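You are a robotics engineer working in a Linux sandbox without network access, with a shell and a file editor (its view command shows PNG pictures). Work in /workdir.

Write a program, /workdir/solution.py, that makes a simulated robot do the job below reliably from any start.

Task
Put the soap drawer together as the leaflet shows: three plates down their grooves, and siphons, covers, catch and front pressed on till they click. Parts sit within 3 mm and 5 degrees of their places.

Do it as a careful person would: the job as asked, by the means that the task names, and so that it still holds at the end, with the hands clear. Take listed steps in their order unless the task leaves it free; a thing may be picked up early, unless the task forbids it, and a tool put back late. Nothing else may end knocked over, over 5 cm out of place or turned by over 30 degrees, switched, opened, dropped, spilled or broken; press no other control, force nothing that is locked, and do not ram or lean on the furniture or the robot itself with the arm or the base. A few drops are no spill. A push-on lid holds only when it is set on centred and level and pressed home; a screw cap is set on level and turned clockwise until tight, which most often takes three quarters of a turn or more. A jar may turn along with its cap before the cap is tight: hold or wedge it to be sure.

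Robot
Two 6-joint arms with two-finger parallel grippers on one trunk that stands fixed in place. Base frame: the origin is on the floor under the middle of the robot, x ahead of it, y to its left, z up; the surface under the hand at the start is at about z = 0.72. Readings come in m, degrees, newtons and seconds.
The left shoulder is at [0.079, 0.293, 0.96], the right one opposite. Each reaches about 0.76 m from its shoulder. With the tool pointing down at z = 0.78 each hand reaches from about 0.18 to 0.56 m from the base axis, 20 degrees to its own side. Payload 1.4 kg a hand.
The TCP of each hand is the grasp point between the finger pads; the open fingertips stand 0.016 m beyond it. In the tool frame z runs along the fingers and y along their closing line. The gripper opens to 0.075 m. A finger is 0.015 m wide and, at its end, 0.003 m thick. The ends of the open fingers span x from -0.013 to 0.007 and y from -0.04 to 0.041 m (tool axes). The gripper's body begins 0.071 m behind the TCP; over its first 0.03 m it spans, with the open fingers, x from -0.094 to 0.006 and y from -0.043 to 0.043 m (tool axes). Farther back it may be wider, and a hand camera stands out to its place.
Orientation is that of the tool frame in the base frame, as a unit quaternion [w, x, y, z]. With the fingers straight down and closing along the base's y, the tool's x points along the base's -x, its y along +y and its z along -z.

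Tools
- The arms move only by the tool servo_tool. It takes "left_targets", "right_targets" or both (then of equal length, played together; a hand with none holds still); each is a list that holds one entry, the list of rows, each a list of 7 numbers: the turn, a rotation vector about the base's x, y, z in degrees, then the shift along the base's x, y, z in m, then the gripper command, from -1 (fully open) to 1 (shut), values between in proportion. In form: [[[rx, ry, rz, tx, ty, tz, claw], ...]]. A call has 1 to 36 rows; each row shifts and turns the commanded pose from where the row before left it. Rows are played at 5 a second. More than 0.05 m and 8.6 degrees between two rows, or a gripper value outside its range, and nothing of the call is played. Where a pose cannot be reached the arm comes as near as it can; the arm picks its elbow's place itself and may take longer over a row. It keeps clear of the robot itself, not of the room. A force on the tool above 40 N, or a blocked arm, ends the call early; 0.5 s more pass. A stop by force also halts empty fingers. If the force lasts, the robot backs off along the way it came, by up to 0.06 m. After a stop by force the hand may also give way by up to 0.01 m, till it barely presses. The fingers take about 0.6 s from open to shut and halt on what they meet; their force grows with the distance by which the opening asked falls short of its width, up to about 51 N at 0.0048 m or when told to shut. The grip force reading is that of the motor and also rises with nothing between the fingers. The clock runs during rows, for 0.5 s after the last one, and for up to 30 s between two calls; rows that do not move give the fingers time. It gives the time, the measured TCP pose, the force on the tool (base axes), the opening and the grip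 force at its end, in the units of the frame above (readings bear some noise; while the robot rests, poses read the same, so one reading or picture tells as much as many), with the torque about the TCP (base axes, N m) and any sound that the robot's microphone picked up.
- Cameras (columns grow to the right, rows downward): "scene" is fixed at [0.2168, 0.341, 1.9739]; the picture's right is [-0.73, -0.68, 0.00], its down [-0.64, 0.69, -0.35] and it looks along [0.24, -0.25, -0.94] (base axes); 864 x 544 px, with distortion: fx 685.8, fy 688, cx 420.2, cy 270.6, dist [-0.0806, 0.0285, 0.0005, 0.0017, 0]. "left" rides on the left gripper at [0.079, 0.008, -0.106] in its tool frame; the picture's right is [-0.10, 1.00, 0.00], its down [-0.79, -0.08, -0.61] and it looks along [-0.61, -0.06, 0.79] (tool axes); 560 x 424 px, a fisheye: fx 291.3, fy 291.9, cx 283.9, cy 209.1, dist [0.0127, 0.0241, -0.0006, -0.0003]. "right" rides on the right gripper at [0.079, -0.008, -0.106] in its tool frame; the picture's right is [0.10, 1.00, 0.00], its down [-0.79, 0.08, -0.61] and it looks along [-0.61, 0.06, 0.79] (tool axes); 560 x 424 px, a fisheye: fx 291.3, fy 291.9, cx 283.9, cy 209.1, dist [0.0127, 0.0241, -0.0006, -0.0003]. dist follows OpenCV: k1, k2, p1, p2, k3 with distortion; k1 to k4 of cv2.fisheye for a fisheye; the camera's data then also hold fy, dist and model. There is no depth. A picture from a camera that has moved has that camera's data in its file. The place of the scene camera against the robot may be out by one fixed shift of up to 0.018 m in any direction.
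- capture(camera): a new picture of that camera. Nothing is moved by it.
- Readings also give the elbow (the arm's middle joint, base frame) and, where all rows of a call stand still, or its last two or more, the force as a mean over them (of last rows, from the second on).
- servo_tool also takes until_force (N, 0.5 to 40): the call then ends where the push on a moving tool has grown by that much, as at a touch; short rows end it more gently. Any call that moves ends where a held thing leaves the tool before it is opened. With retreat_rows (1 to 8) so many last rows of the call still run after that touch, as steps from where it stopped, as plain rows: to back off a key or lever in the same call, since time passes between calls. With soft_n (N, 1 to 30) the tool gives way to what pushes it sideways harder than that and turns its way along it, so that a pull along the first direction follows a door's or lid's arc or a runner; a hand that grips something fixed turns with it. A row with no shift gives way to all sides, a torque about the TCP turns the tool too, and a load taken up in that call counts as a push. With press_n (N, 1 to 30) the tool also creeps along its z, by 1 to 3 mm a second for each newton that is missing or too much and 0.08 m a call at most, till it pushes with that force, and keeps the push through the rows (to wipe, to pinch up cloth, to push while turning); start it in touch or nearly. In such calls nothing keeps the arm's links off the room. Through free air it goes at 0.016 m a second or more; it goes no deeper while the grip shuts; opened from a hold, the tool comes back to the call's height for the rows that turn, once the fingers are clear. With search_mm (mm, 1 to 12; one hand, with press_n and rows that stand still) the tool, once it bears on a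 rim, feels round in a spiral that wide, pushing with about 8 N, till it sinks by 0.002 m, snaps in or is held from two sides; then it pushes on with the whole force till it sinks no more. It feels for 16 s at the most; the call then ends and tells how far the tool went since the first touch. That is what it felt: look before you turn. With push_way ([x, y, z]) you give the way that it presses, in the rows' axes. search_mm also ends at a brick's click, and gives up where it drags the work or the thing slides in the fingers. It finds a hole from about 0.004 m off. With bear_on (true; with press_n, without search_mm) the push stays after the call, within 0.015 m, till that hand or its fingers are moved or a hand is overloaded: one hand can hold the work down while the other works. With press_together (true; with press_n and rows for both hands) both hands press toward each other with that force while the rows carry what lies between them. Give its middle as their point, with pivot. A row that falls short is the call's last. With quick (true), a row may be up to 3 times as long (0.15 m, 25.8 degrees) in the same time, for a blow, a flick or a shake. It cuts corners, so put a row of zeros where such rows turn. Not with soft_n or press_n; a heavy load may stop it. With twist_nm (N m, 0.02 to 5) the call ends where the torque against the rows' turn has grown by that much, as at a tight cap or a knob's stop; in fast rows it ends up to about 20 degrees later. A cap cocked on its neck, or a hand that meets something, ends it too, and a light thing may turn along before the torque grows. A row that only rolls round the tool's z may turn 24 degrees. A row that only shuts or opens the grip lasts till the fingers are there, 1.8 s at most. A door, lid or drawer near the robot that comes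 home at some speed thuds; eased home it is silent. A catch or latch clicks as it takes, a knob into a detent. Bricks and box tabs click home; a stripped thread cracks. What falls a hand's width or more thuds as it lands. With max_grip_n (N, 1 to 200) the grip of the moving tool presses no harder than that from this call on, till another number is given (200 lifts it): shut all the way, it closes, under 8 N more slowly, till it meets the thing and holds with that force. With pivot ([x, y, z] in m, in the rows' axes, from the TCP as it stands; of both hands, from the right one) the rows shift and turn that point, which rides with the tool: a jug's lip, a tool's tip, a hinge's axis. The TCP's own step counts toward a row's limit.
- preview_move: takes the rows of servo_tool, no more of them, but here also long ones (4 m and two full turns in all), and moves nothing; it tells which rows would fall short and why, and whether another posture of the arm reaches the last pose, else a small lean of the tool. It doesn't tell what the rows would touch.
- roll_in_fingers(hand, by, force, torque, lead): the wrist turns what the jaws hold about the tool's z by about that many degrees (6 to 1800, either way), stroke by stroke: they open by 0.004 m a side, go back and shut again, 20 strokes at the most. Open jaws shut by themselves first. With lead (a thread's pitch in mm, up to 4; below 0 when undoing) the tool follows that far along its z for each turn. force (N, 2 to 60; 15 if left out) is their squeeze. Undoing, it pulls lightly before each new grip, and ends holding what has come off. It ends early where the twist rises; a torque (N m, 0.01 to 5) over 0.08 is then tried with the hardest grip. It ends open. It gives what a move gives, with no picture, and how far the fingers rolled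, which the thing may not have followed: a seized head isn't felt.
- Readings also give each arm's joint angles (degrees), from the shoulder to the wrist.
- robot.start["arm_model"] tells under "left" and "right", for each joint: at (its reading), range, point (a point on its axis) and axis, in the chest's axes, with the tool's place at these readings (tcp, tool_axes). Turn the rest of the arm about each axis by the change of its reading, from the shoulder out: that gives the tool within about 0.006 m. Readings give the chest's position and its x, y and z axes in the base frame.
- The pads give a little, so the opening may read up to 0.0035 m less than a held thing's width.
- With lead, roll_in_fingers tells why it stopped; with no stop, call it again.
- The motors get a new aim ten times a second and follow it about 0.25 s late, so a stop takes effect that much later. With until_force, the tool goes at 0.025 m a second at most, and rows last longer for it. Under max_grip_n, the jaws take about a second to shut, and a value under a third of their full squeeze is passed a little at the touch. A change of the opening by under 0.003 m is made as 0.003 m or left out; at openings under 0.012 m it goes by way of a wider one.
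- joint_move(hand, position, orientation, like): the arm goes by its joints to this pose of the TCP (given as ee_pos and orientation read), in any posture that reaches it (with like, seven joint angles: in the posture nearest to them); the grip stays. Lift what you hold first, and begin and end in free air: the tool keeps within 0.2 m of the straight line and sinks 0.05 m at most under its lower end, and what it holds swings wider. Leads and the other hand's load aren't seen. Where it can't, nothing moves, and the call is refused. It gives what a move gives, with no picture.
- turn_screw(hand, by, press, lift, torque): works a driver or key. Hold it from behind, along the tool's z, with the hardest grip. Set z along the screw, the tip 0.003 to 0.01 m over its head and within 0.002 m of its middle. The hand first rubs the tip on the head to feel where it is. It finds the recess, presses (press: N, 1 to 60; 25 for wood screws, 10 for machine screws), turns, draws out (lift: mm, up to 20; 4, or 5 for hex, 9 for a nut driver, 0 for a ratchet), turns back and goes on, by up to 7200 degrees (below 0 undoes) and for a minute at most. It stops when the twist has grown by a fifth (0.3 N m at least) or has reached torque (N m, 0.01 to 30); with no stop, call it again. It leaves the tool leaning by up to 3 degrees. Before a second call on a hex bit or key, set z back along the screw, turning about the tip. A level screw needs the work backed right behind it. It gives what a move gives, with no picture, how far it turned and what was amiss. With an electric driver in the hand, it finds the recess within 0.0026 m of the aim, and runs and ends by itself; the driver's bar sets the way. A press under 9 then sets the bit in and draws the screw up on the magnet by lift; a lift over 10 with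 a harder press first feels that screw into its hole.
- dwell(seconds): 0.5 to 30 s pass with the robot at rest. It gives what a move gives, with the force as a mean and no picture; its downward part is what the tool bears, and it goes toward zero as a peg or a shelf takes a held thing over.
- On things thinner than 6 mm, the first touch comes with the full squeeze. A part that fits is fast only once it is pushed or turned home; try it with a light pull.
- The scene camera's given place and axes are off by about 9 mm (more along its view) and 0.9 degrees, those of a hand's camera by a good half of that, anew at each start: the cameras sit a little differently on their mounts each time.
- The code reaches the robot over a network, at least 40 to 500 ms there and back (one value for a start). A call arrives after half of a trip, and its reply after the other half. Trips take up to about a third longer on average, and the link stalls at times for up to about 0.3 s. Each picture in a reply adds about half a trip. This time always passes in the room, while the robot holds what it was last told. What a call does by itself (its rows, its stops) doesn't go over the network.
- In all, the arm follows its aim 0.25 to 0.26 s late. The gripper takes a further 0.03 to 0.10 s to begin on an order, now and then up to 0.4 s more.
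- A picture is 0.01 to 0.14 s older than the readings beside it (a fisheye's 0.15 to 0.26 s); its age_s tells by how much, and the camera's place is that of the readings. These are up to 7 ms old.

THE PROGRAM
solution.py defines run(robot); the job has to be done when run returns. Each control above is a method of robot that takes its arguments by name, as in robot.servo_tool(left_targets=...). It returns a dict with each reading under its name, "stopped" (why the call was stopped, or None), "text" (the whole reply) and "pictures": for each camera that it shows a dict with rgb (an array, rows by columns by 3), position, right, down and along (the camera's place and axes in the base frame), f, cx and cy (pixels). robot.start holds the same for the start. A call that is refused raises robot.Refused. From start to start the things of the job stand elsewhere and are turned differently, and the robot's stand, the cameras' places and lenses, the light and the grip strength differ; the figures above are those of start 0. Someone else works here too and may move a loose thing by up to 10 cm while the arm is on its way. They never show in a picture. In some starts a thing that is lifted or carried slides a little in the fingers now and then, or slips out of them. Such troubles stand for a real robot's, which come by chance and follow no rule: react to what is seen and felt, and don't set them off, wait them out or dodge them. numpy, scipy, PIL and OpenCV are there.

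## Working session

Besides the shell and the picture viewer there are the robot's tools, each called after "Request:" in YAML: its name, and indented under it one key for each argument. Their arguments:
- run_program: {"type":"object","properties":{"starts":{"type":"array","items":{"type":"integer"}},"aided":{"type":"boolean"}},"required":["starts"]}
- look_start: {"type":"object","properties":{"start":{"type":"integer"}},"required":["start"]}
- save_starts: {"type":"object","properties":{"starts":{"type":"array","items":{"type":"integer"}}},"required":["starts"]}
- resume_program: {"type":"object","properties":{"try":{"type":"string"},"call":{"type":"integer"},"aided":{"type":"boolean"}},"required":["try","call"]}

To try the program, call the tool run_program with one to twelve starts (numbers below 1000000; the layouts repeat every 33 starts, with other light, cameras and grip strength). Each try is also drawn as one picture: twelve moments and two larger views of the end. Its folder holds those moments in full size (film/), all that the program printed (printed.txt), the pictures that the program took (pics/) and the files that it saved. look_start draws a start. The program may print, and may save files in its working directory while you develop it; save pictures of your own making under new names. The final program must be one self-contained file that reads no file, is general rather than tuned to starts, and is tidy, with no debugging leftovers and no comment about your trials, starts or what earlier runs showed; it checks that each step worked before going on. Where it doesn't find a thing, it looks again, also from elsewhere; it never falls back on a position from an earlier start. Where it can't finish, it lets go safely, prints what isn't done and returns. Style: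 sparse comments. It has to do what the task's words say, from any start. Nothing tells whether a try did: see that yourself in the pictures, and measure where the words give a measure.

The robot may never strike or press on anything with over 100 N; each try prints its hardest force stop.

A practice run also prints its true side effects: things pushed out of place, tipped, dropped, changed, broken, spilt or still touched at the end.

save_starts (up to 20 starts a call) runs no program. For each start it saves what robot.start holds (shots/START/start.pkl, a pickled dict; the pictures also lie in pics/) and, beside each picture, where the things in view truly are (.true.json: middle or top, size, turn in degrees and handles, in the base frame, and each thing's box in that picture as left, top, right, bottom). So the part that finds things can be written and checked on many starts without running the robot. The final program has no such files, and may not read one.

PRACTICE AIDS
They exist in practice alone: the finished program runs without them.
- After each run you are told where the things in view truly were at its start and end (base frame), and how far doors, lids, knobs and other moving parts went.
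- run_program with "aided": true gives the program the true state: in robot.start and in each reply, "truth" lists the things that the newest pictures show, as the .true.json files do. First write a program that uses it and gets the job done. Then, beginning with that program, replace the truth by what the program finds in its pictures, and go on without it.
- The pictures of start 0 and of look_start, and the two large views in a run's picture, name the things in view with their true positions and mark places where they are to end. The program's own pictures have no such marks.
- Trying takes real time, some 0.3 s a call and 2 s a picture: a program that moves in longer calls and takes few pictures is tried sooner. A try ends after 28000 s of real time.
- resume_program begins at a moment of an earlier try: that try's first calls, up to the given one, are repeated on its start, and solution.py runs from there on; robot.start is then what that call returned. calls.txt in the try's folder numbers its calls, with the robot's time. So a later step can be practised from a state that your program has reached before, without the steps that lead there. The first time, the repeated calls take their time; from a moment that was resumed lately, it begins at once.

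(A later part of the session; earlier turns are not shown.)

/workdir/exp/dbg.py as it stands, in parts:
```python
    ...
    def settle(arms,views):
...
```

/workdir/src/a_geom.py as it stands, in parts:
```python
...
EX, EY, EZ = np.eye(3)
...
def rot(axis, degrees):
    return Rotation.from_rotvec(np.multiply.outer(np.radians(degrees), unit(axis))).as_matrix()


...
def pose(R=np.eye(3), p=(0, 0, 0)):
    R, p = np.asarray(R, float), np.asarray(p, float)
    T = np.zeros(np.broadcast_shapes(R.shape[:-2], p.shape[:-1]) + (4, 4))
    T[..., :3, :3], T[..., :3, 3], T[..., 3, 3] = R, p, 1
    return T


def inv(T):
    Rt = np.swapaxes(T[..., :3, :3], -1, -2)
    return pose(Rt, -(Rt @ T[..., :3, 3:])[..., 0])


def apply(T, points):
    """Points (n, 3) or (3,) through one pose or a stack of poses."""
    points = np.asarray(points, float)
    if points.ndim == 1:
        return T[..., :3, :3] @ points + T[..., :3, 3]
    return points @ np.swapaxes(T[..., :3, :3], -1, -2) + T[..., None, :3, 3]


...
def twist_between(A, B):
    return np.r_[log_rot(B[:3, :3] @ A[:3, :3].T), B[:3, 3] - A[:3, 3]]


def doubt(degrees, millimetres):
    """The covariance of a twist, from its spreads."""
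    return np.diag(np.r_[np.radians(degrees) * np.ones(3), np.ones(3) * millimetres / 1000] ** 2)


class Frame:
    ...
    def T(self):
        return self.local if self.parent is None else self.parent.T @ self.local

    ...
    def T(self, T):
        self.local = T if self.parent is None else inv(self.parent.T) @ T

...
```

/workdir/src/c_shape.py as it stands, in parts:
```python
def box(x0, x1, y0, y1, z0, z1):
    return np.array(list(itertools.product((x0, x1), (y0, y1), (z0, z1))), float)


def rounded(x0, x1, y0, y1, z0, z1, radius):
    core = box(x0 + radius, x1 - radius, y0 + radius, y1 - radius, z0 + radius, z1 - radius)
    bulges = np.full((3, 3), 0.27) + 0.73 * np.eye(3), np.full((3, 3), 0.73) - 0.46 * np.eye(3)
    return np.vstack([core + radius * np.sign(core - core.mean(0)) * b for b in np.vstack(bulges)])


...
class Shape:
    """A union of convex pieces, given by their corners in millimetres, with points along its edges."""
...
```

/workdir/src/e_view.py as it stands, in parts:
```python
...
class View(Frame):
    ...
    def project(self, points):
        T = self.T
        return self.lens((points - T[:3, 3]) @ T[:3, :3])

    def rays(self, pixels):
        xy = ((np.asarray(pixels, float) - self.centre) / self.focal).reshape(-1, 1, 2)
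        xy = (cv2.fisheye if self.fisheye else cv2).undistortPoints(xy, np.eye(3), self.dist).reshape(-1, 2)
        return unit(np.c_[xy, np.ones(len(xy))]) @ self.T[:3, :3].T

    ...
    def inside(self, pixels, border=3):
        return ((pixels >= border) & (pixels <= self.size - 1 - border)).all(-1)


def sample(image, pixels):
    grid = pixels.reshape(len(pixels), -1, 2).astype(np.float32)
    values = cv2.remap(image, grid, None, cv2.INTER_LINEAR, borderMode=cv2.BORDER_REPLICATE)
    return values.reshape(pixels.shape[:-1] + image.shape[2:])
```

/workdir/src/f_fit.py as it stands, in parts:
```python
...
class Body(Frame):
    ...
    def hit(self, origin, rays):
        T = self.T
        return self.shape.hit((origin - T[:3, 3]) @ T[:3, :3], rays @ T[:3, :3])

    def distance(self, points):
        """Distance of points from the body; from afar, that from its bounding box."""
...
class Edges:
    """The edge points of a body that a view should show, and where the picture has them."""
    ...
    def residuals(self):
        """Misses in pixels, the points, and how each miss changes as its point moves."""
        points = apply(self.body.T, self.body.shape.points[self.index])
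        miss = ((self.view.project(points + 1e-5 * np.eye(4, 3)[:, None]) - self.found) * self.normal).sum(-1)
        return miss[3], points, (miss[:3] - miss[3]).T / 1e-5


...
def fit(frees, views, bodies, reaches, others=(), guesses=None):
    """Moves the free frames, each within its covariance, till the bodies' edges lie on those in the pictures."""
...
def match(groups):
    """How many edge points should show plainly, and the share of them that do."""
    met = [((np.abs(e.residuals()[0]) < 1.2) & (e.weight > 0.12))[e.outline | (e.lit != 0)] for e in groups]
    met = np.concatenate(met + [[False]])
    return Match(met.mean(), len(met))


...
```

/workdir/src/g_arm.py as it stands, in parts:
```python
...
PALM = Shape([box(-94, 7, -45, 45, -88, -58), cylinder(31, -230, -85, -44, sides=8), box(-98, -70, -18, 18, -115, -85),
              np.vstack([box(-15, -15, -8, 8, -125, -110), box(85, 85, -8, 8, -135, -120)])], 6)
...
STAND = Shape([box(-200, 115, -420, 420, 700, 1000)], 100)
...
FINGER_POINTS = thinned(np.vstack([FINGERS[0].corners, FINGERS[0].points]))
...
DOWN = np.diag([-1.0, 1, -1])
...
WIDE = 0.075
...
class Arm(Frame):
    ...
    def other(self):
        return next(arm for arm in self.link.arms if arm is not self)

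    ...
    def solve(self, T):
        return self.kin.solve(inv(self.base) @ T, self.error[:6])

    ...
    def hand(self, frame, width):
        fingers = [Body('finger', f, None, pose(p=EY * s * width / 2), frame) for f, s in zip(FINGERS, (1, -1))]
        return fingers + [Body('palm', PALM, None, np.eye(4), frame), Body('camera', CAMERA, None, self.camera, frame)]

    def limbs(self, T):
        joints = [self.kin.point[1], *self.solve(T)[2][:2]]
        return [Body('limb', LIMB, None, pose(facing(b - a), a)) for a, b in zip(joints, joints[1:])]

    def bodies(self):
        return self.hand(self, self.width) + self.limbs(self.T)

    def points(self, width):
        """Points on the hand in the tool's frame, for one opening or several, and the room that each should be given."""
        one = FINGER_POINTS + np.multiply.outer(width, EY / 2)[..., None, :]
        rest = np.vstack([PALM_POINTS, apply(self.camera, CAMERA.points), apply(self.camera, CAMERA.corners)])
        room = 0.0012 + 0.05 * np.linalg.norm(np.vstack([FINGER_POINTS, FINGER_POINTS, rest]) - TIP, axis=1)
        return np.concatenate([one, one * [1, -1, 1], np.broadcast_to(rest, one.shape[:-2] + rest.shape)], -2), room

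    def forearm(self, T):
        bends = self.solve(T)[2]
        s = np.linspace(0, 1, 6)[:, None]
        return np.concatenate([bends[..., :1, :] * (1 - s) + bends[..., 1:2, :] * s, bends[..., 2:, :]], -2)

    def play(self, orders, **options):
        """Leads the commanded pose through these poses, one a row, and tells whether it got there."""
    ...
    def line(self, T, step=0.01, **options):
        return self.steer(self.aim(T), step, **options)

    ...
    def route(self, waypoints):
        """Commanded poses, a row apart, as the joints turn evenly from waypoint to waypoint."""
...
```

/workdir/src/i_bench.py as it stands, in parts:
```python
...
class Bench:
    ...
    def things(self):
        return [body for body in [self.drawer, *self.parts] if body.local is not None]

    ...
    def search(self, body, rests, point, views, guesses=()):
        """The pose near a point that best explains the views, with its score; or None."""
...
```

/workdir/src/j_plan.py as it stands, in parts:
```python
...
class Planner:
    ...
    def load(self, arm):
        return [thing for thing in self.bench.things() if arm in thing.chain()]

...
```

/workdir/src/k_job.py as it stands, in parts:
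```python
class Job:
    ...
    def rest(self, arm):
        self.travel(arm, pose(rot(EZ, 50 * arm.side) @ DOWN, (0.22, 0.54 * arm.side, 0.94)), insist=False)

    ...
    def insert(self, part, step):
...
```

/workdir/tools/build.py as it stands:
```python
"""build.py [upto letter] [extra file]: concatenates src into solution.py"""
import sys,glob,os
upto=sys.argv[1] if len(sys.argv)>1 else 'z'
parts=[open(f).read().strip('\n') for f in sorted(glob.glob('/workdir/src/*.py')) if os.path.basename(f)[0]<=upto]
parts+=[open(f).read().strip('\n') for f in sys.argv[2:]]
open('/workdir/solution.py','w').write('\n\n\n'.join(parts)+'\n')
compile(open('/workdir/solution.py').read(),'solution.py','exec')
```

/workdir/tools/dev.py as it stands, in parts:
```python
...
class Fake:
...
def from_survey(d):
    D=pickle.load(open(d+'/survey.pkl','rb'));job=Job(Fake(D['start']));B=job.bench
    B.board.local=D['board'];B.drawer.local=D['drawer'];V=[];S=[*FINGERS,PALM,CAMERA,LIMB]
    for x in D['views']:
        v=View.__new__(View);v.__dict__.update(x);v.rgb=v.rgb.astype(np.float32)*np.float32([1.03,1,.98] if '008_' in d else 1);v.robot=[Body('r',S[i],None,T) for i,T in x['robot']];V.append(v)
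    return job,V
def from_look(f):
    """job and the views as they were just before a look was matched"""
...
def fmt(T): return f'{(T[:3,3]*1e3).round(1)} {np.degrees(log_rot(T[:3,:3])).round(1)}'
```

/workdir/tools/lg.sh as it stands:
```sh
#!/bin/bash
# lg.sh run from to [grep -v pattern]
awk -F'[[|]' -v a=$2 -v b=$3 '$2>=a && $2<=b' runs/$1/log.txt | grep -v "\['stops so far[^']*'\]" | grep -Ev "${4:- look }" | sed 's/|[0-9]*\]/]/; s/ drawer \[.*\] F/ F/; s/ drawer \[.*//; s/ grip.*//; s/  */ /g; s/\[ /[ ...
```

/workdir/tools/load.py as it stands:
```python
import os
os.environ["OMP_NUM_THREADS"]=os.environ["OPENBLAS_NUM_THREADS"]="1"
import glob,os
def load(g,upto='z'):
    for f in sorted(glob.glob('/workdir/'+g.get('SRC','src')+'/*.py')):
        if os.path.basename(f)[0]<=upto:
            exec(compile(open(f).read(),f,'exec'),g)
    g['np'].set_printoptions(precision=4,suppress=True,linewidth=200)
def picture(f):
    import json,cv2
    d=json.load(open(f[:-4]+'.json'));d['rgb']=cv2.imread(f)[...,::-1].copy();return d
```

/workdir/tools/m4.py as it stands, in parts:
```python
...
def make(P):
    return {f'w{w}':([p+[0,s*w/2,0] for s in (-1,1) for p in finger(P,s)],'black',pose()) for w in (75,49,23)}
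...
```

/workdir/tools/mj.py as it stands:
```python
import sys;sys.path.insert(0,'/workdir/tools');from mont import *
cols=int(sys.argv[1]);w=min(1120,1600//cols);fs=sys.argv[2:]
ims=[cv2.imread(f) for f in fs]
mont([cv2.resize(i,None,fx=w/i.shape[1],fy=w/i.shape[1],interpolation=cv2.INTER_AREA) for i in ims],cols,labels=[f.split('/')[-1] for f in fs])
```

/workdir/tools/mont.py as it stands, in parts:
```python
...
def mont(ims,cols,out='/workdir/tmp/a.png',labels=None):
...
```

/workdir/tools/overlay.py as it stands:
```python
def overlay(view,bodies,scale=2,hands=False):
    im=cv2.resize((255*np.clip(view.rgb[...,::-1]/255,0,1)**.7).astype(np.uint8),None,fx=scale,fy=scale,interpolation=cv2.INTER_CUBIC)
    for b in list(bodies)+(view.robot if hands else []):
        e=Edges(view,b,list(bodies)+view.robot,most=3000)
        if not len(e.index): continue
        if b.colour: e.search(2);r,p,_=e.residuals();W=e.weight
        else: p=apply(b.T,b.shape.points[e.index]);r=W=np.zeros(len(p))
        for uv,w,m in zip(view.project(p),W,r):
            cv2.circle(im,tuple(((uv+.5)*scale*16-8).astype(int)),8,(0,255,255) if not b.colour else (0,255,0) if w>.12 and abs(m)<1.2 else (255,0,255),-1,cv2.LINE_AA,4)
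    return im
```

```bash
cd /workdir && python3 tools/mj.py 2 runs/011_start0/ov/0174_*.jpg runs/011_start0/ov/0368_*.jpg; W=230 tools/lg.sh 011_start0 139 186 'xxx' | grep -v 'set_op\|truth'
```

```text
[139] look right moved [-1.6 1.2 -0.5] [0.1 0. 0.2] boar:0.38/118 draw:0.72/364 comb:0.68/80 siph:0.65/48 cove:0.65/260 cove:0.91/283 catc:0.73/41 0.5s
[139] look left moved [0. -0.1 0.2] [0. 0. -0.] boar:0.55/22 draw:0.82/558 comb:0.40/73 cove:0.94/16 cove:0.76/66 0.5s
[139] watch [4.2 -0.6 -3.2] [-0.1 -4.6 -0.1]
[139] > inspect grey divider
[139] plan right w28 at[-0.7 0. 62.] z[0.17, -0.01, -0.99] xz-0.17 room43 | right w28 at[-0.7 0. 62.] z[0.01, 0.13, -0.99] xz-0.13 room52
[139] > pick grey divider
[143] look right moved [0.7 1.3 1.8] [0.1 -0. -0.2] boar:0.81/83 divi:0.82/116 gate:0.89/119 siph:0.73/106 fron:0.85/354 0.2s
[143] watch [-218.2 -270.6 4.6] [-2. -2.1 -85.7]
[146] look right moved [-0.2 0.3 -0.1] [-0.1 0. -0.1] boar:0.82/82 divi:0.65/114 gate:0.93/118 siph:0.71/105 fron:0.84/365 0.2s
[146] watch [-219.6 -268.9 3.5] [-1.8 -0. -83.]
[149] look right moved [0.8 -1.9 0.8] [0.1 -0.1 -0.3] boar:0.82/84 divi:0.73/113 gate:0.89/117 siph:0.76/106 fron:0.84/400 0.2s
[149] watch [-219.5 -267.8 2.5] [0. 2. -82.7]
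[153] look right moved [-0.4 1.7 0.1] [0. -0.2 0.2] boar:0.86/59 divi:0.77/101 gate:0.91/119 siph:0.68/98 fron:0.82/395 0.2s
[153] watch [-218.1 -269.6 3.8] [-0.5 -0.7 -85.5]
[156] look right moved [-0.3 0.4 -0.] [0. -0. 0.1] boar:0.77/62 divi:0.76/101 gate:0.88/120 siph:0.70/99 fron:0.77/385 0.2s
[156] watch [-218.4 -270. 4.3] [-1.8 -1.6 -85.7]
[159] look right moved [-0.2 -0. 0.1] [-0.1 0.1 0.1] boar:0.74/69 divi:0.80/105 gate:0.82/120 siph:0.67/98 fron:0.72/361 0.2s
[159] watch [-218.3 -269.8 4.4] [-1.5 -1.8 -85.8]
[163] look right moved [0.4 -0.8 0.] [0. 0.1 -0.1] boar:0.80/85 divi:0.89/130 gate:0.95/115 siph:0.68/104 fron:0.88/335 0.2s
[163] watch [-218.5 -271.3 42.4] [-1.2 -2.5 -85.8] F[2.6 1.2 -0.4]
[163] plan right w27 at[-0.3 0.1 61.] z[0.03, 0.13, -0.99] xz-0.13 room52
[163] > insert grey divider
[163] > rest left
[170] look right moved [-1.2 2. -1.9] [0.3 -0.1 0.1] boar:0.35/104 draw:0.85/333 divi:0.39/142 siph:0.79/33 siph:0.43/98 cove:0.56/289 cove:0.69/192 fron:0.97/34 0.5s
[170] look left moved [0.8 1.7 -0.9] [0.1 0.3 -0.1] boar:0.71/45 draw:0.83/370 comb:0.53/75 divi:0.50/115 gate:0.91/119 siph:0.90/84 fron:0.92/380 0.5s
[170] watch [-0.8 -1.8 65.9] [-1.6 0.6 3.6] F[-0.4 -0.1 1.3]
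[174] look right moved [-0.6 0.2 -0.2] [-0. -0. 0.1] boar:0.40/111 draw:0.79/391 divi:0.33/144 siph:0.66/76 siph:0.31/35 cove:0.42/226 cove:0.76/251 fron:0.98/57 0.5s
[174] look left moved [0.1 -0.1 0.1] [0. 0. -0.] boar:0.72/46 draw:0.82/360 comb:0.59/74 divi:0.51/116 gate:0.91/120 siph:0.92/84 fron:0.94/380 0.5s
[174] watch [-1.4 -0.2 48.8] [1. -0.4 1.9] F[0.2 -0.1 1.]
[178] look right moved [0.7 -0.3 0.2] [-0. 0.1 -0.4] boar:0.41/106 draw:0.76/396 divi:0.38/146 siph:0.74/112 cove:0.29/196 cove:0.77/264 fron:0.97/71 0.5s
[178] look left moved [0. -0.1 0.] [0. 0. -0.] boar:0.70/46 draw:0.82/361 comb:0.58/73 divi:0.46/123 gate:0.90/120 siph:0.93/86 fron:0.92/380 0.5s
[178] watch [-1.7 -1.1 49.7] [1. -0.6 1.7] F[0.5 -0.8 0.8]
[182] look right moved [0.1 -0.1 0.2] [0. -0. 0.] boar:0.44/103 draw:0.76/397 divi:0.29/148 siph:0.74/121 cove:0.30/176 cove:0.76/278 fron:0.94/83 0.6s
[182] look left moved [-0. 0. -0.] [-0. -0. 0.] boar:0.72/46 draw:0.82/361 comb:0.58/73 divi:0.49/126 gate:0.89/121 siph:0.92/87 fron:0.92/380 0.6s
[182] watch [-0.9 -0.7 51.9] [0.5 -1.1 2.4] F[-1.2 -3.1 -0.3]
[186] look right moved [0.4 -0.1 0.3] [0. -0.1 -0.1] boar:0.43/96 draw:0.75/388 divi:0.25/150 siph:0.75/122 cove:0.31/137 cove:0.85/293 fron:0.97/107 0.5s
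[186] look left moved [-0. -0. 0.1] [0. 0. 0.] boar:0.67/45 draw:0.81/367 comb:0.56/73 divi:0.41/129 gate:0.91/120 siph:0.91/85 fron:0.90/380 0.5s
[186] watch [-1.6 1.5 52.2] [3. -1. 1.2] F[-0.7 -2.6 2.6]
```

View /workdir/tmp/a.png

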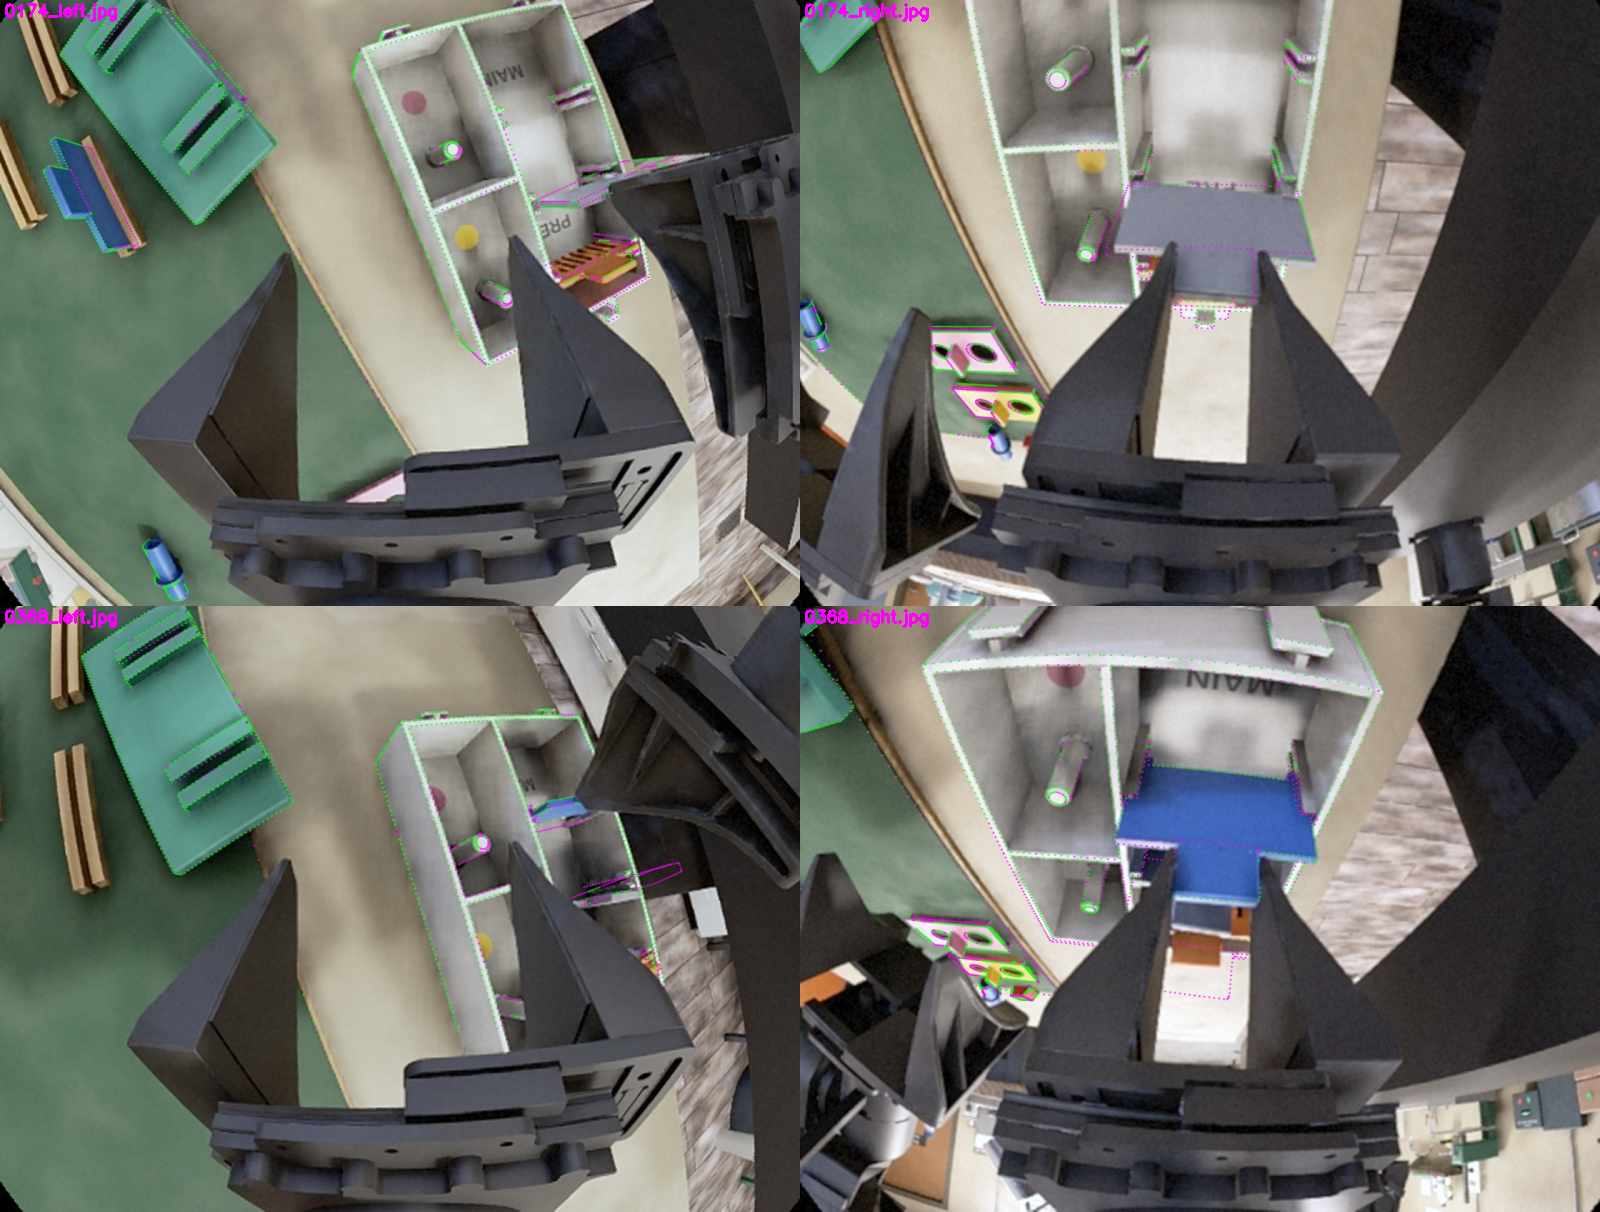

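```bash
cd /workdir && cat > tools/zoom.py <<'EOF'
"""zoom.py cols run:call:arm:partword[:o] ... -> tmp/a.png, crops round a part (o = with overlay)"""
from dev import *
ims=[];cols=int(sys.argv[1]);S=1560//cols
for a in sys.argv[2:]:
    r,n,arm,w,*o=a.split(':');job,arms,V=from_look(f'/workdir/runs/{r}/ov/{int(n):04d}.pkl');B=job.bench
    v=V[[x.name[0] for x in arms].index(arm)];p=[t for t in B.things() if w in t.name][0]
    if o:
        try: B.settle(arms,V)
        except Trouble as e: print(e)
    px=v.project(apply(p.T,p.shape.corners));c=(px.min(0)+px.max(0))/2;h=(px.max(0)-px.min(0)).max()*.62;k=S/2/h
    im=cv2.warpAffine((255*np.clip(v.rgb[...,::-1]/255,0,1)**.75).astype(np.uint8),np.array([[k,0,S/2-k*c[0]],[0,k,S/2-k*c[1]]]),(S,S),flags=cv2.INTER_CUBIC)
    if o:
        for b in B.things():
            e=Edges(v,b,B.things()+v.robot,most=3000)
            if len(e.index):
                e.search(2);m,P,_=e.residuals()
                for uv,wt,mm in zip(v.project(P),e.weight,m): cv2.circle(im,tuple((((uv-c)*k+S/2)*16).astype(int)),14,(0,255,0) if wt>.12 and abs(mm)<1.2 else (255,0,255),-1,cv2.LINE_AA,4)
    ims.append(im)
mont(ims,cols,labels=[a.split(':',1)[1] for a in sys.argv[2:]])
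EOF
cd tools && python3 zoom.py 4 011_start0:344:r:gate 011_start3:198:r:gate 011_start3:191:r:gate 011_start0:101:r:comb 011_start3:93:r:comb 011_start3:147:r:divi 011_start3:835:l:teal 011_start3:835:r:teal
```

```text
(no output)
```

View /workdir/tmp/a.png

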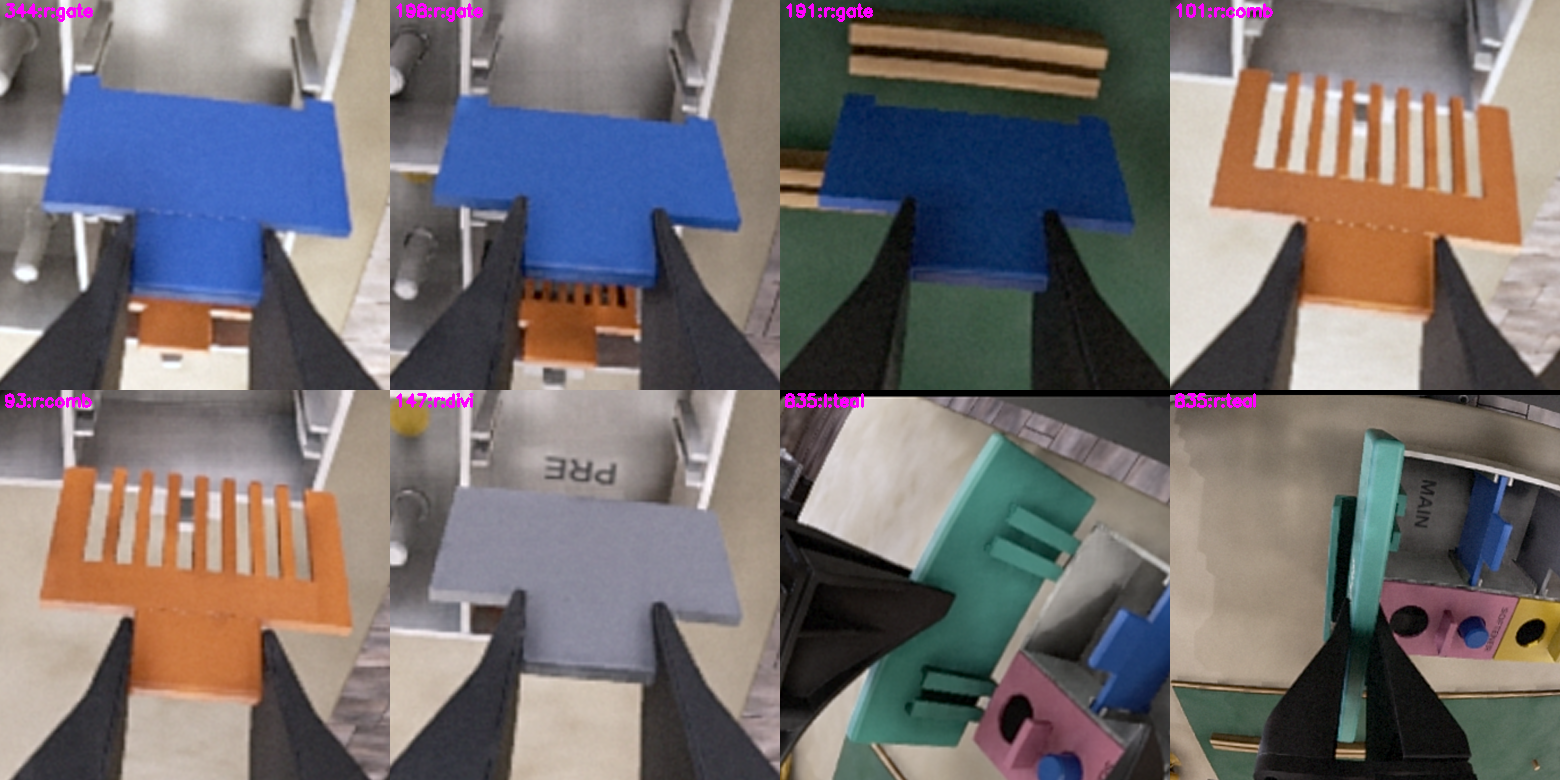

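```bash
cd /workdir && cat > tools/shapefit.py <<'EOF'
"""Gauss-Newton on shape parameters; every look gets its own free pose of the body"""
from dev import *
np.set_printoptions(precision=2,suppress=True,linewidth=200)
def load_looks(specs,word):
    out=[]
    for r,n in specs:
        job,arms,V=from_look(f'/workdir/runs/{r}/ov/{n:04d}.pkl');B=job.bench
        try: B.settle(arms,V)
        except Trouble: continue
        out.append(([t for t in B.things() if word in t.name][0],V,B.things()+B.fixtures))
    return out
def shapefit(make,x,looks,prior=1.0,reaches=(6,4,3,2,2),free=doubt(3,2)):
    x=np.array(x,float);x0=x.copy()
    for reach in reaches:
        S=make(x);D=[]
        for d in np.eye(len(x)):
            P=make(x+1e-3*d).points
            from scipy.spatial import cKDTree
            dist,i=cKDTree(P).query(S.points);D.append(np.where(dist[:,None]<2e-5,P[i]-S.points,0)/1e-3)
        D=np.array(D);H=np.eye(len(x))/prior**2;g=H@(x-x0);sh=[]
        for b,V,others in looks:
            b.shape=S;b.cov=free;G=fit([b],V,[b],[reach],others);sh.append(match(G).share)
            Js,ws,ms=[],[],[]
            for e in G:
                m,p,s=e.residuals();Js.append(np.c_[np.cross(p-b.T[:3,3],s),s,np.einsum('knj,nj->nk',D[:,e.index]@b.T[:3,:3].T,s)]);ms.append(m);ws.append(e.weight/(1+(2*m/reach)**2)**2)
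            J,w,m=np.vstack(Js),np.concatenate(ws),np.concatenate(ms);A=J.T@(J*w[:,None]);A[:6,:6]+=np.linalg.inv(free);r=J.T@(w*m)
            K=A[6:,:6]@np.linalg.inv(A[:6,:6]);H+=A[6:,6:]-K@A[:6,6:];g+=r[6:]-K@r[:6]
        x=x-np.linalg.solve(H,g)
    print(x,'+-',np.sqrt(np.diag(np.linalg.inv(H))),'share',np.mean(sh).round(2));return x
EOF
cat > /tmp/t.py <<'EOF'
import sys;sys.path.insert(0,'/workdir/tools')
from shapefit import *
tab=lambda t,w,h:[rounded(-t,t,-w,w,43,h,1)]
A,Z='011_start3','011_start0'
shapefit(lambda x:Shape([box(-1.6,1.6,-35,35,x[0],44)]+[box(-1.6,1.6,s*35,s*x[1],0,20) for s in (-1,1)]+tab(*x[2:])),[7,26,2.5,14,64],load_looks([(A,n) for n in (191,198,202,206,214)]+[(Z,n) for n in (337,344,348,360)],'gate'),reaches=(10,6,4,3,2,2),free=doubt(6,4))
shapefit(lambda x:Shape([box(-1.6,1.6,-35,35,x[0],44)]+[box(-1.6,1.6,s*35,s*x[1],0,40) for s in (-1,1)]+[box(-1.6,1.6,k*x[2]-x[3],k*x[2]+x[3],x[4],40) for k in range(-3,4)]+tab(*x[5:])),[33,27,7.6,1.6,0,2.5,14,64],load_looks([(A,n) for n in (86,93,97,101)]+[(Z,n) for n in (94,101,105,117)],'comb'),reaches=(3,3,2,2))
shapefit(lambda x:Shape([box(-x[0],x[0],-35,35,0,x[1])]+tab(*x[2:])),[1.6,44,2.5,14,64],load_looks([(A,n) for n in (140,147,151,155)],'divi'),reaches=(3,3,2,2))
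EOF
python3 /tmp/t.py
cat > /tmp/t2.py <<'EOF'
import sys;sys.path.insert(0,'/workdir/tools')
from shapefit import *
def col(v,b,others):
    px=v.project(apply(b.T,b.shape.corners));lo,hi=px.min(0),px.max(0)
    P=np.random.default_rng(0).uniform(lo,hi,(1500,2));P=P[v.inside(P)]
    if len(P)<50: return
    r=v.rays(P);e=v.T[:3,3];h=b.hit(e,r);k=np.isfinite(h)
    for o in others:
        if o is not b: k&=o.hit(e,r)>h
    if k.sum()<150: return
    c=sample(v.rgb,P[k]);return f"b/g {np.percentile(c[:,2]/c[:,1],[15,50,85])} r/g {np.median(c[:,0]/c[:,1]):.2f} v {np.percentile(c.max(1),[15,50,85]).round()}"
for s in (0,9,10,12,24):
    d=f'/workdir/runs/008_start{s}';job,V=from_survey(d);P=pickle.load(open(d+'/poses.pkl','rb'))
    for p in job.parts: p.local=P.get(p.name)
    for v in V[:1]+V[5:]: print(s,col(v,job.parts[1],job.bench.things()+job.bench.fixtures+v.robot),'| drawer',col(v,job.drawer,v.robot))
for b,V,o in load_looks([('011_start3',147),('011_start0',170)],'divi'):
    for v in V: print(col(v,b,o+v.robot),'| drawer',col(v,o[0],o+v.robot))
EOF
python3 /tmp/t2.py
```

```text
[ 5.41 27.26  2.28 13.43 64.  ] +- [0.12 0.15 0.25 0.11 0.22] share 0.9
[34.13 27.06  7.01  1.58  0.6   1.85 13.97 64.7 ] +- [0.11 0.05 0.01 0.02 0.28 0.3  0.21 0.19] share 0.83
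[ 1.59 43.35  2.3  13.56 63.38] +- [0.07 0.31 0.44 0.42 0.58] share 0.79
0 b/g [0.79 0.93 1.02] r/g 0.99 v [ 81. 106. 151.] | drawer b/g [0.91 0.96 1.02] r/g 0.99 v [ 98. 165. 219.]
9 b/g [0.78 0.96 1.03] r/g 1.05 v [ 57.  63. 106.] | drawer b/g [0.94 0.98 1.03] r/g 1.07 v [ 86. 137. 183.]
10 b/g [0.78 0.94 1.01] r/g 0.98 v [ 67.  78. 121.] | drawer b/g [0.92 0.96 1.01] r/g 0.99 v [ 92. 124. 169.]
12 b/g [0.8  0.98 1.06] r/g 1.06 v [ 87. 103. 147.] | drawer b/g [0.94 0.99 1.04] r/g 1.02 v [ 79. 128. 173.]
24 b/g [0.81 0.95 1.01] r/g 1.02 v [ 82.  97. 123.] | drawer b/g [0.94 0.98 1.  ] r/g 1.03 v [106. 149. 174.]
b/g [1.14 1.16 1.17] r/g 1.01 v [121. 131. 133.] | drawer b/g [0.96 0.99 1.01] r/g 1.06 v [ 73. 125. 197.]
b/g [1.01 1.02 1.04] r/g 1.03 v [ 93. 117. 126.] | drawer b/g [0.9  0.96 0.99] r/g 1.05 v [ 59. 117. 175.]
b/g [1.13 1.17 1.19] r/g 0.98 v [109. 119. 123.] | drawer b/g [0.91 0.96 1.01] r/g 1.05 v [ 83. 145. 203.]
b/g [0.98 1.09 1.15] r/g 0.98 v [ 75. 116. 125.] | drawer b/g [0.9  0.95 1.  ] r/g 1.02 v [ 64. 118. 168.]
```

```bash
cd /workdir && cat > /tmp/t.py <<'EOF'
import sys;sys.path.insert(0,'/workdir/tools')
from dev import *
job,arms,V=from_look('/workdir/runs/011_start3/ov/0613.pkl');L,R=job.arms
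def rep(a,T):
    print(a.name,fmt(T),a.solve(T)[0].round(),(a.solve(T)[2]*1e3).round().tolist())
    for b in a.other.bodies()+[Body('stand',STAND,None,np.eye(4))]: print('  ',b.name,(b.distance(apply(T,a.points(a.width)[0])).min()*1e3).round(),(b.distance(a.forearm(T)).min()*1e3).round())
rep(L,L.T);rep(R,R.T)
EOF
python3 /tmp/t.py; tail -8 runs/011_start0/log.txt | grep -v truth | cut -c1-330; ls runs/011_start0/film | tail -3; python3 tools/mj.py 2 runs/011_start0/film/$(ls runs/011_start0/film | grep -v end | tail -1) runs/011_start3/ov/0613_right.jpg
```

```text
left [309.2 -46.3 790.2] [  2.9 163.9   0.3] [ 56.  41.  91.  39. 103.  53.] [[168.0, 140.0, 1159.0], [292.0, -43.0, 1039.0], [299.0, -53.0, 966.0]]
   finger 68.0 177.0
   finger 96.0 190.0
   palm 28.0 99.0
   camera 74.0 101.0
   limb 192.0 216.0
   limb 146.0 193.0
   stand 66.0 152.0
right [ 278.9 -165.   809. ] [ -76.2 -111.1  -17.2] [  3.  43. 113.  56.  53.  61.] [[261.0, -290.0, 1152.0], [413.0, -282.0, 951.0], [374.0, -284.0, 888.0]]
   finger 89.0 237.0
   finger 60.0 208.0
   palm 60.0 189.0
   camera 130.0 276.0
   limb 324.0 401.0
   limb 85.0 179.0
   stand 120.0 209.0
[569|1087] look left moved [ 0.  -0.2  0.1] [ 0.   0.1 -0.1] boar:0.93/76 siph:0.88/107 cove:0.62/128 ['red catch'] 0.2s
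[569|1087] watch [-345.7 -207.3   54.9] [ 47.9 -61.1  31.4] drawer [-301.5  -37.5   -7.6] [-0.4  0.4 87.6] F[-0.3 -0.3 -1.2] grip [39.2  0.2 36.6] [160.4  -1.6 -80.6]
[569|1087] plan left w16 at[ 6.   0.1 53.3] z[0.71, 0.36, -0.6] xz-0.80 room22
[569|1087] > insert front siphon
[569|1087] > rest right
[570|1089] servo_tool ['stops so far: 6, the hardest at 48 N']
[571|1096] servo_tool ["left hand out of reach, approached as far as the arm can: row 27 (row 27: the arm would meet the robot's body; short by 0.012 m and 0.0 degrees)", 'stops so far: 6, the hardest at 48 N']
[571|1096] TROUBLE the left arm was stopped on its way
09_444s.png
10_619s.png
11_710s.png
```

View /workdir/tmp/a.png

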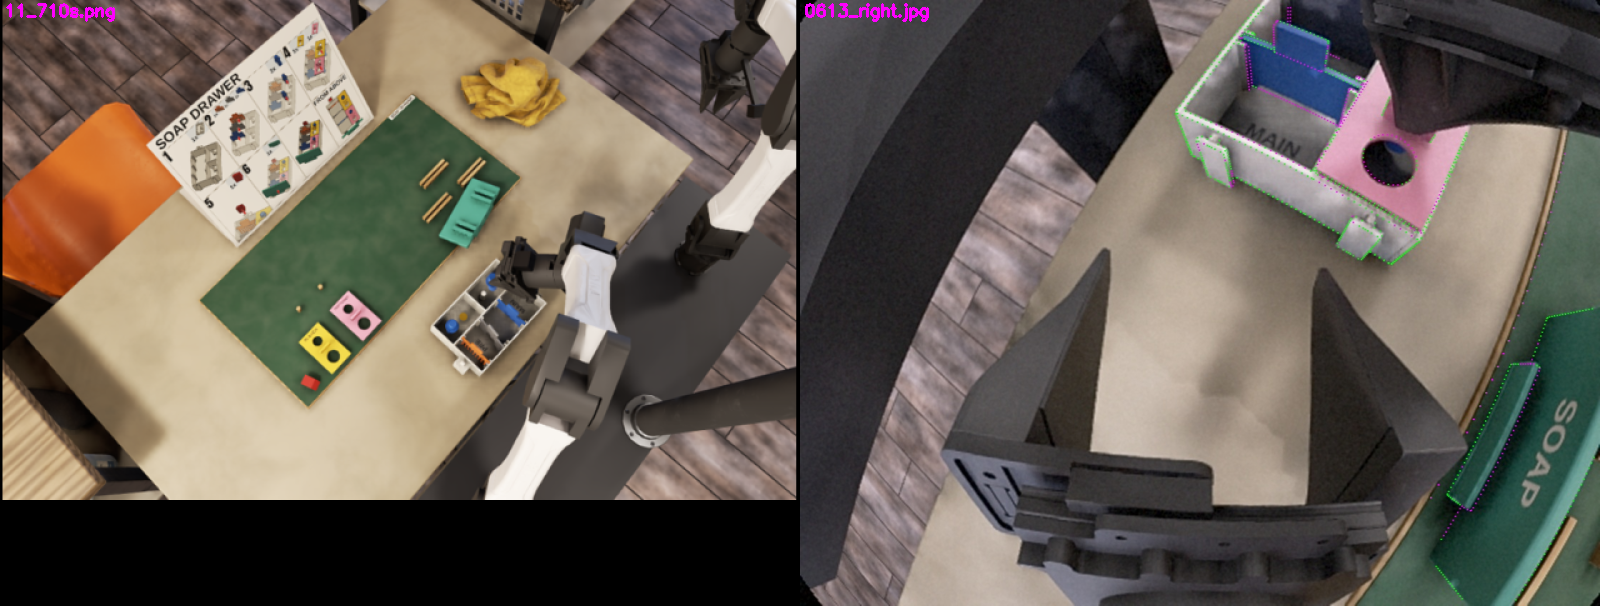

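```bash
cd /workdir && cat > exp/e6.py <<'EOF'
def run(robot):
    job=Job(robot);L,R=job.arms;rng=np.random.default_rng(0);out=[]
    for a in job.arms: job.rest(a)
    stand=Body('stand',STAND,None,np.eye(4))
    def probe(a,ok,n,lo,hi,tag):
        k=0
        while k<n:
            T=pose(rot(EZ,rng.uniform(-180,180))@rot(EY,rng.uniform(0,80))@rot(EZ,rng.uniform(-180,180))@DOWN,rng.uniform(lo,hi))
            if a.solve(T)[1]<3 or not ok(T): continue
            t=twist_between(a.order,T)
            try: r=robot.preview_move(**{a.name+'_targets':[[[*np.degrees(t[:3]).tolist(),*t[3:].tolist(),-1]]]})['text']
            except robot.Refused as e: r='REFUSED '+str(e)
            out.append((tag,a.name,T,a.other.read,r));k+=1
    def near(a,bodies,lo,hi):
        return lambda T: lo<min(min(b.distance(apply(T,a.points(WIDE)[0])).min(),b.distance(a.forearm(T)).min()-.04) for b in bodies)<hi
    probe(L,near(L,[stand],-.02,.1),300,(.15,-.15,.76),(.36,.2,.95),'body')
    probe(R,near(R,[stand],-.02,.1),100,(.15,-.2,.76),(.36,.15,.95),'body')
    for T in (pose(DOWN,(.35,.03,.81)),pose(rot(EX,-55)@rot(EZ,-90)@DOWN,(.38,0,.88)),pose(rot(EX,-45)@DOWN,(.38,0,.88))):
        L.play(L.route([T]))
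        probe(R,near(R,L.bodies(),0,.08),110,(.25,-.2,.78),(.5,.05,1),'arm')
    pickle.dump((dict(robot.start),out),open('guard.pkl','wb'))
EOF
python3 tools/build.py z exp/dbg.py exp/e6.py
```

```text
(no output)
```

Request:
run_program:
  starts: [3]
  aided: true

```text
start 3: the program ran to its end; ended at 96 s after 735 calls; force stops 0; side effects: none; picture: runs/012_start3/film.png
truly, at the start (base frame, m): blue liquid gate middle [0.507, -0.1, 0.76], turned -90.0 degrees; grey divider middle [0.507, -0.212, 0.76], turned -90.0 degrees; orange lint comb middle [0.565, -0.155, 0.76], turned -90.0 degrees; blue siphon cap middle [0.57, 0.19, 0.756], turned -90.0 degrees; pink well cover middle [0.477, 0.185, 0.74], turned -90.0 degrees; blue siphon cap middle [0.393, 0.23, 0.734], turned -127.0 degrees; yellow well cover middle [0.477, 0.273, 0.74], turned -90.0 degrees; red stop catch middle [0.47, 0.342, 0.743], turned -90.0 degrees; teal drawer front middle [0.444, -0.155, 0.762], turned -90.0 degrees; yellow t-shirt middle [0.566, -0.432, 0.752], its own corners (two of the hem, then the upper outer ends) [[0.57, -0.511, 0.721], [0.562, -0.439, 0.721], [0.664, -0.383, 0.721], [0.489, -0.487, 0.721]], the middle of its top edge [0.588, -0.348, 0.725], 20% lying open
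truly, at the end (base frame, m): blue liquid gate middle [0.507, -0.1, 0.76], turned -90.0 degrees; grey divider middle [0.507, -0.212, 0.76], turned -90.0 degrees; orange lint comb middle [0.565, -0.155, 0.76], turned -90.0 degrees; blue siphon cap middle [0.57, 0.19, 0.756], turned -90.0 degrees; pink well cover middle [0.477, 0.185, 0.74], turned -90.0 degrees; blue siphon cap middle [0.393, 0.23, 0.734], turned -127.0 degrees; yellow well cover middle [0.477, 0.273, 0.74], turned -90.0 degrees; red stop catch middle [0.47, 0.342, 0.743], turned -90.0 degrees; teal drawer front middle [0.444, -0.155, 0.762], turned -90.0 degrees; white soap drawer middle [0.542, 0.05, 0.753], turned -90.0 degrees; green work board middle [0.58, 0.05, 0.731], turned -90.0 degrees; yellow t-shirt middle [0.566, -0.432, 0.752], its own corners (two of the hem, then the upper outer ends) [[0.57, -0.511, 0.721], [0.562, -0.439, 0.721], [0.664, -0.383, 0.721], [0.489, -0.487, 0.721]], the middle of its top edge [0.588, -0.348, 0.725], 20% lying open
```

```bash
cd /workdir && cat > /tmp/t.py <<'EOF'
import sys;sys.path.insert(0,'/workdir/tools')
from dev import *
import re,collections
st,out=pickle.load(open('/workdir/runs/012_start3/guard.pkl','rb'))
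for k,v in collections.Counter((o[0],re.sub(r'[-\d.]+','#',o[4])[:260]) for o in out).most_common(12): print(v,k)
EOF
python3 /tmp/t.py
```

```text
259 ('arm', 'every row is in reach')
248 ('body', 'every row is in reach')
31 ('body', "left hand would fall short: row # (row #: the arm would meet the robot's body; short by # m and # degrees; another posture of the arm reaches the last pose)")
30 ('body', 'left hand would fall short: row # (row #: joint # at its end (# is at the shoulder); short by # m and # degrees; another posture of the arm reaches the last pose)')
29 ('body', "left hand would fall short: row # (row #: the arm would meet the robot's body; short by # m and # degrees; no clear posture reaches the last pose from here; it does with the tool turned by [#, #, #] degrees about the base axes)")
25 ('arm', 'right hand would fall short: row # (row #: joint # at its end (# is at the shoulder); short by # m and # degrees; another posture of the arm reaches the last pose)')
21 ('arm', 'right hand would fall short: row # (row #: the arm would meet the other arm; short by # m and # degrees; no clear posture reaches the last pose from here; it does with the tool turned by [#, #, #] degrees about the base axes)')
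20 ('body', "left hand would fall short: row # (row #: the arm would meet the robot's body; short by # m and # degrees; no clear posture reaches the last pose from here)")
10 ('body', "right hand would fall short: row # (row #: the arm would meet the robot's body; short by # m and # degrees; another posture of the arm reaches the last pose)")
8 ('body', 'right hand would fall short: row # (row #: joint # at its end (# is at the shoulder); short by # m and # degrees; another posture of the arm reaches the last pose)')
8 ('body', "right hand would fall short: row # (row #: the arm would meet the robot's body; short by # m and # degrees; no clear posture reaches the last pose from here; it does with the tool turned by [#, #, #] degrees about the base axes)")
8 ('arm', "right hand would fall short: row # (row #: the arm would meet the robot's body; short by # m and # degrees; another posture of the arm reaches the last pose)")
```

```bash
cd /workdir && cat > /tmp/t.py <<'EOF'
import sys;sys.path.insert(0,'/workdir/tools')
from dev import *
import re
st,out=pickle.load(open('/workdir/runs/012_start3/guard.pkl','rb'));job=Job(Fake(st));A={a.name:a for a in job.arms}
def short(t): m=re.search(r'short by ([\d.]+) m and ([\d.]+)',t);return (float(m[1])*1e3,float(m[2])) if m else (0,0)
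ims=[]
for name in ('wrist','hinge','camera','palm'):
  for ax in (1,2):
    im=np.full((400,400,3),255,np.uint8)
    for g in range(0,400,50): cv2.line(im,(g,0),(g,400),(220,220,220));cv2.line(im,(0,g),(400,g),(220,220,220))
    for tag,n,T,O,t in out:
        if tag!='body' or 'at its end' in t: continue
        a=A[n];b=a.solve(T)[2];pp=apply(T,PALM.pieces[0]);P=dict(wrist=b[2],hinge=b[1],camera=apply(T,a.camera[:3,3]),palm=pp[pp[:,0].argmin()]);p=P[name]*1e3
        cv2.circle(im,(int(p[0]),int(200-p[1]*a.side if ax==1 else 1200-p[2])),3,(0,0,255) if 'body' in t else (0,160,0),-1)
    ims.append(im)
mont(ims[::2]+ims[1::2],4,labels=['wrist xy','hinge','camera','palm','xz']+['']*3)
rows=[]
for tag,n,T,O,t in out:
    if tag!='arm' or 'at its end' in t or 'body' in t: continue
    a=A[n];o=a.other;o.local=O;H=o.hand(o,WIDE);Lm=o.limbs(O);pts=apply(T,a.points(WIDE)[0]);k=2*len(FINGER_POINTS)
    d=lambda B,p:min(b.distance(p).min() for b in B)*1e3
    fa,fo=a.forearm(T),o.forearm(O);po=apply(O,o.points(WIDE)[0]);dd=lambda x,y:np.linalg.norm(x[:,None]-y,axis=2).min()*1e3
    rows.append(('other' in t,*short(t),dd(pts[:k],po[:k]),min(dd(pts[:k],po[k:]),dd(pts[k:],po[:k])),dd(pts[k:],po[k:]),dd(pts,fo),dd(fa,po),dd(fa,fo)))
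rows=np.array(rows);np.set_printoptions(suppress=True,linewidth=200);print('bad short deg ff fp pp hand-fore fore-hand fore-fore');print(rows[rows[:,0]>0].round());print(np.percentile(rows[rows[:,0]==0],[0,2,5,10,50],axis=0).round())
EOF
python3 /tmp/t.py
```

```text
bad short deg ff fp pp hand-fore fore-hand fore-fore
[[  1.  27.   8. 106.  36.  25.  48. 107. 108.]
 [  1.  12.   4.  29.  10.  31. 102.  54. 140.]
 [  1.  59.   5.  63.  17.  41.  49. 158. 189.]
 [  1.   6.   1.  84.  18.  82.  54. 201. 218.]
 [  1.  13.   1.  46.  22.  36.  50. 116. 135.]
 [  1.  25.   9.  70.  53.  43.  73. 101. 125.]
 [  1.  53.  16.   7.   8.  14.  42. 107. 136.]
 [  1.   5.   1.  76.  13.  58.  39. 175. 181.]
 [  1.  15.   1.  47.  29.  38.  59. 105. 116.]
 [  1.  18.   3. 102.  33.  34.  58.  90. 112.]
 [  1.   6.   1.  55.  57.  43.  74.  73. 103.]
 [  1.   3.   1.  23.  21.  33.  85. 104. 133.]
 [  1.   8.   2.  93.  37.  36.  70. 134. 149.]
 [  1.  19.   5.   9.   6.   7.  43.  84. 119.]
 [  1.  51.  18.  49.  45.  33.  62.  96. 127.]
 [  1.  26.   6.  74.  57.  63.  88. 129. 158.]
 [  1.  71.  28.  33.  46.  60. 130. 108. 137.]
 [  1.   5.   0.  40.  42.  16.  73. 143. 233.]
 [  1. 154.  50.   4.   4.  37. 150.  63. 191.]
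 [  1. 231.  70.  20.  10.  15. 114. 101. 144.]
 [  1.  29.   2.  21.   3.  21. 138.  61. 164.]
 [  1.  10.   3.  20.  20.  22. 124.  59. 177.]
 [  1.   5.   0.   7.   9.   7.  61. 102. 212.]
 [  1.  29.   5.  67.  15.  26. 120.  44. 164.]]
[[  0.   0.   0.   2.   2.   6.  41.  49. 117.]
 [  0.   0.   0.   6.   6.  14.  54.  83. 150.]
 [  0.   0.   0.   8.   9.  24.  73.  95. 159.]
 [  0.   0.   0.  13.  15.  33.  89. 108. 176.]
 [  0.   0.   0.  60.  59.  81. 152. 172. 250.]]
```

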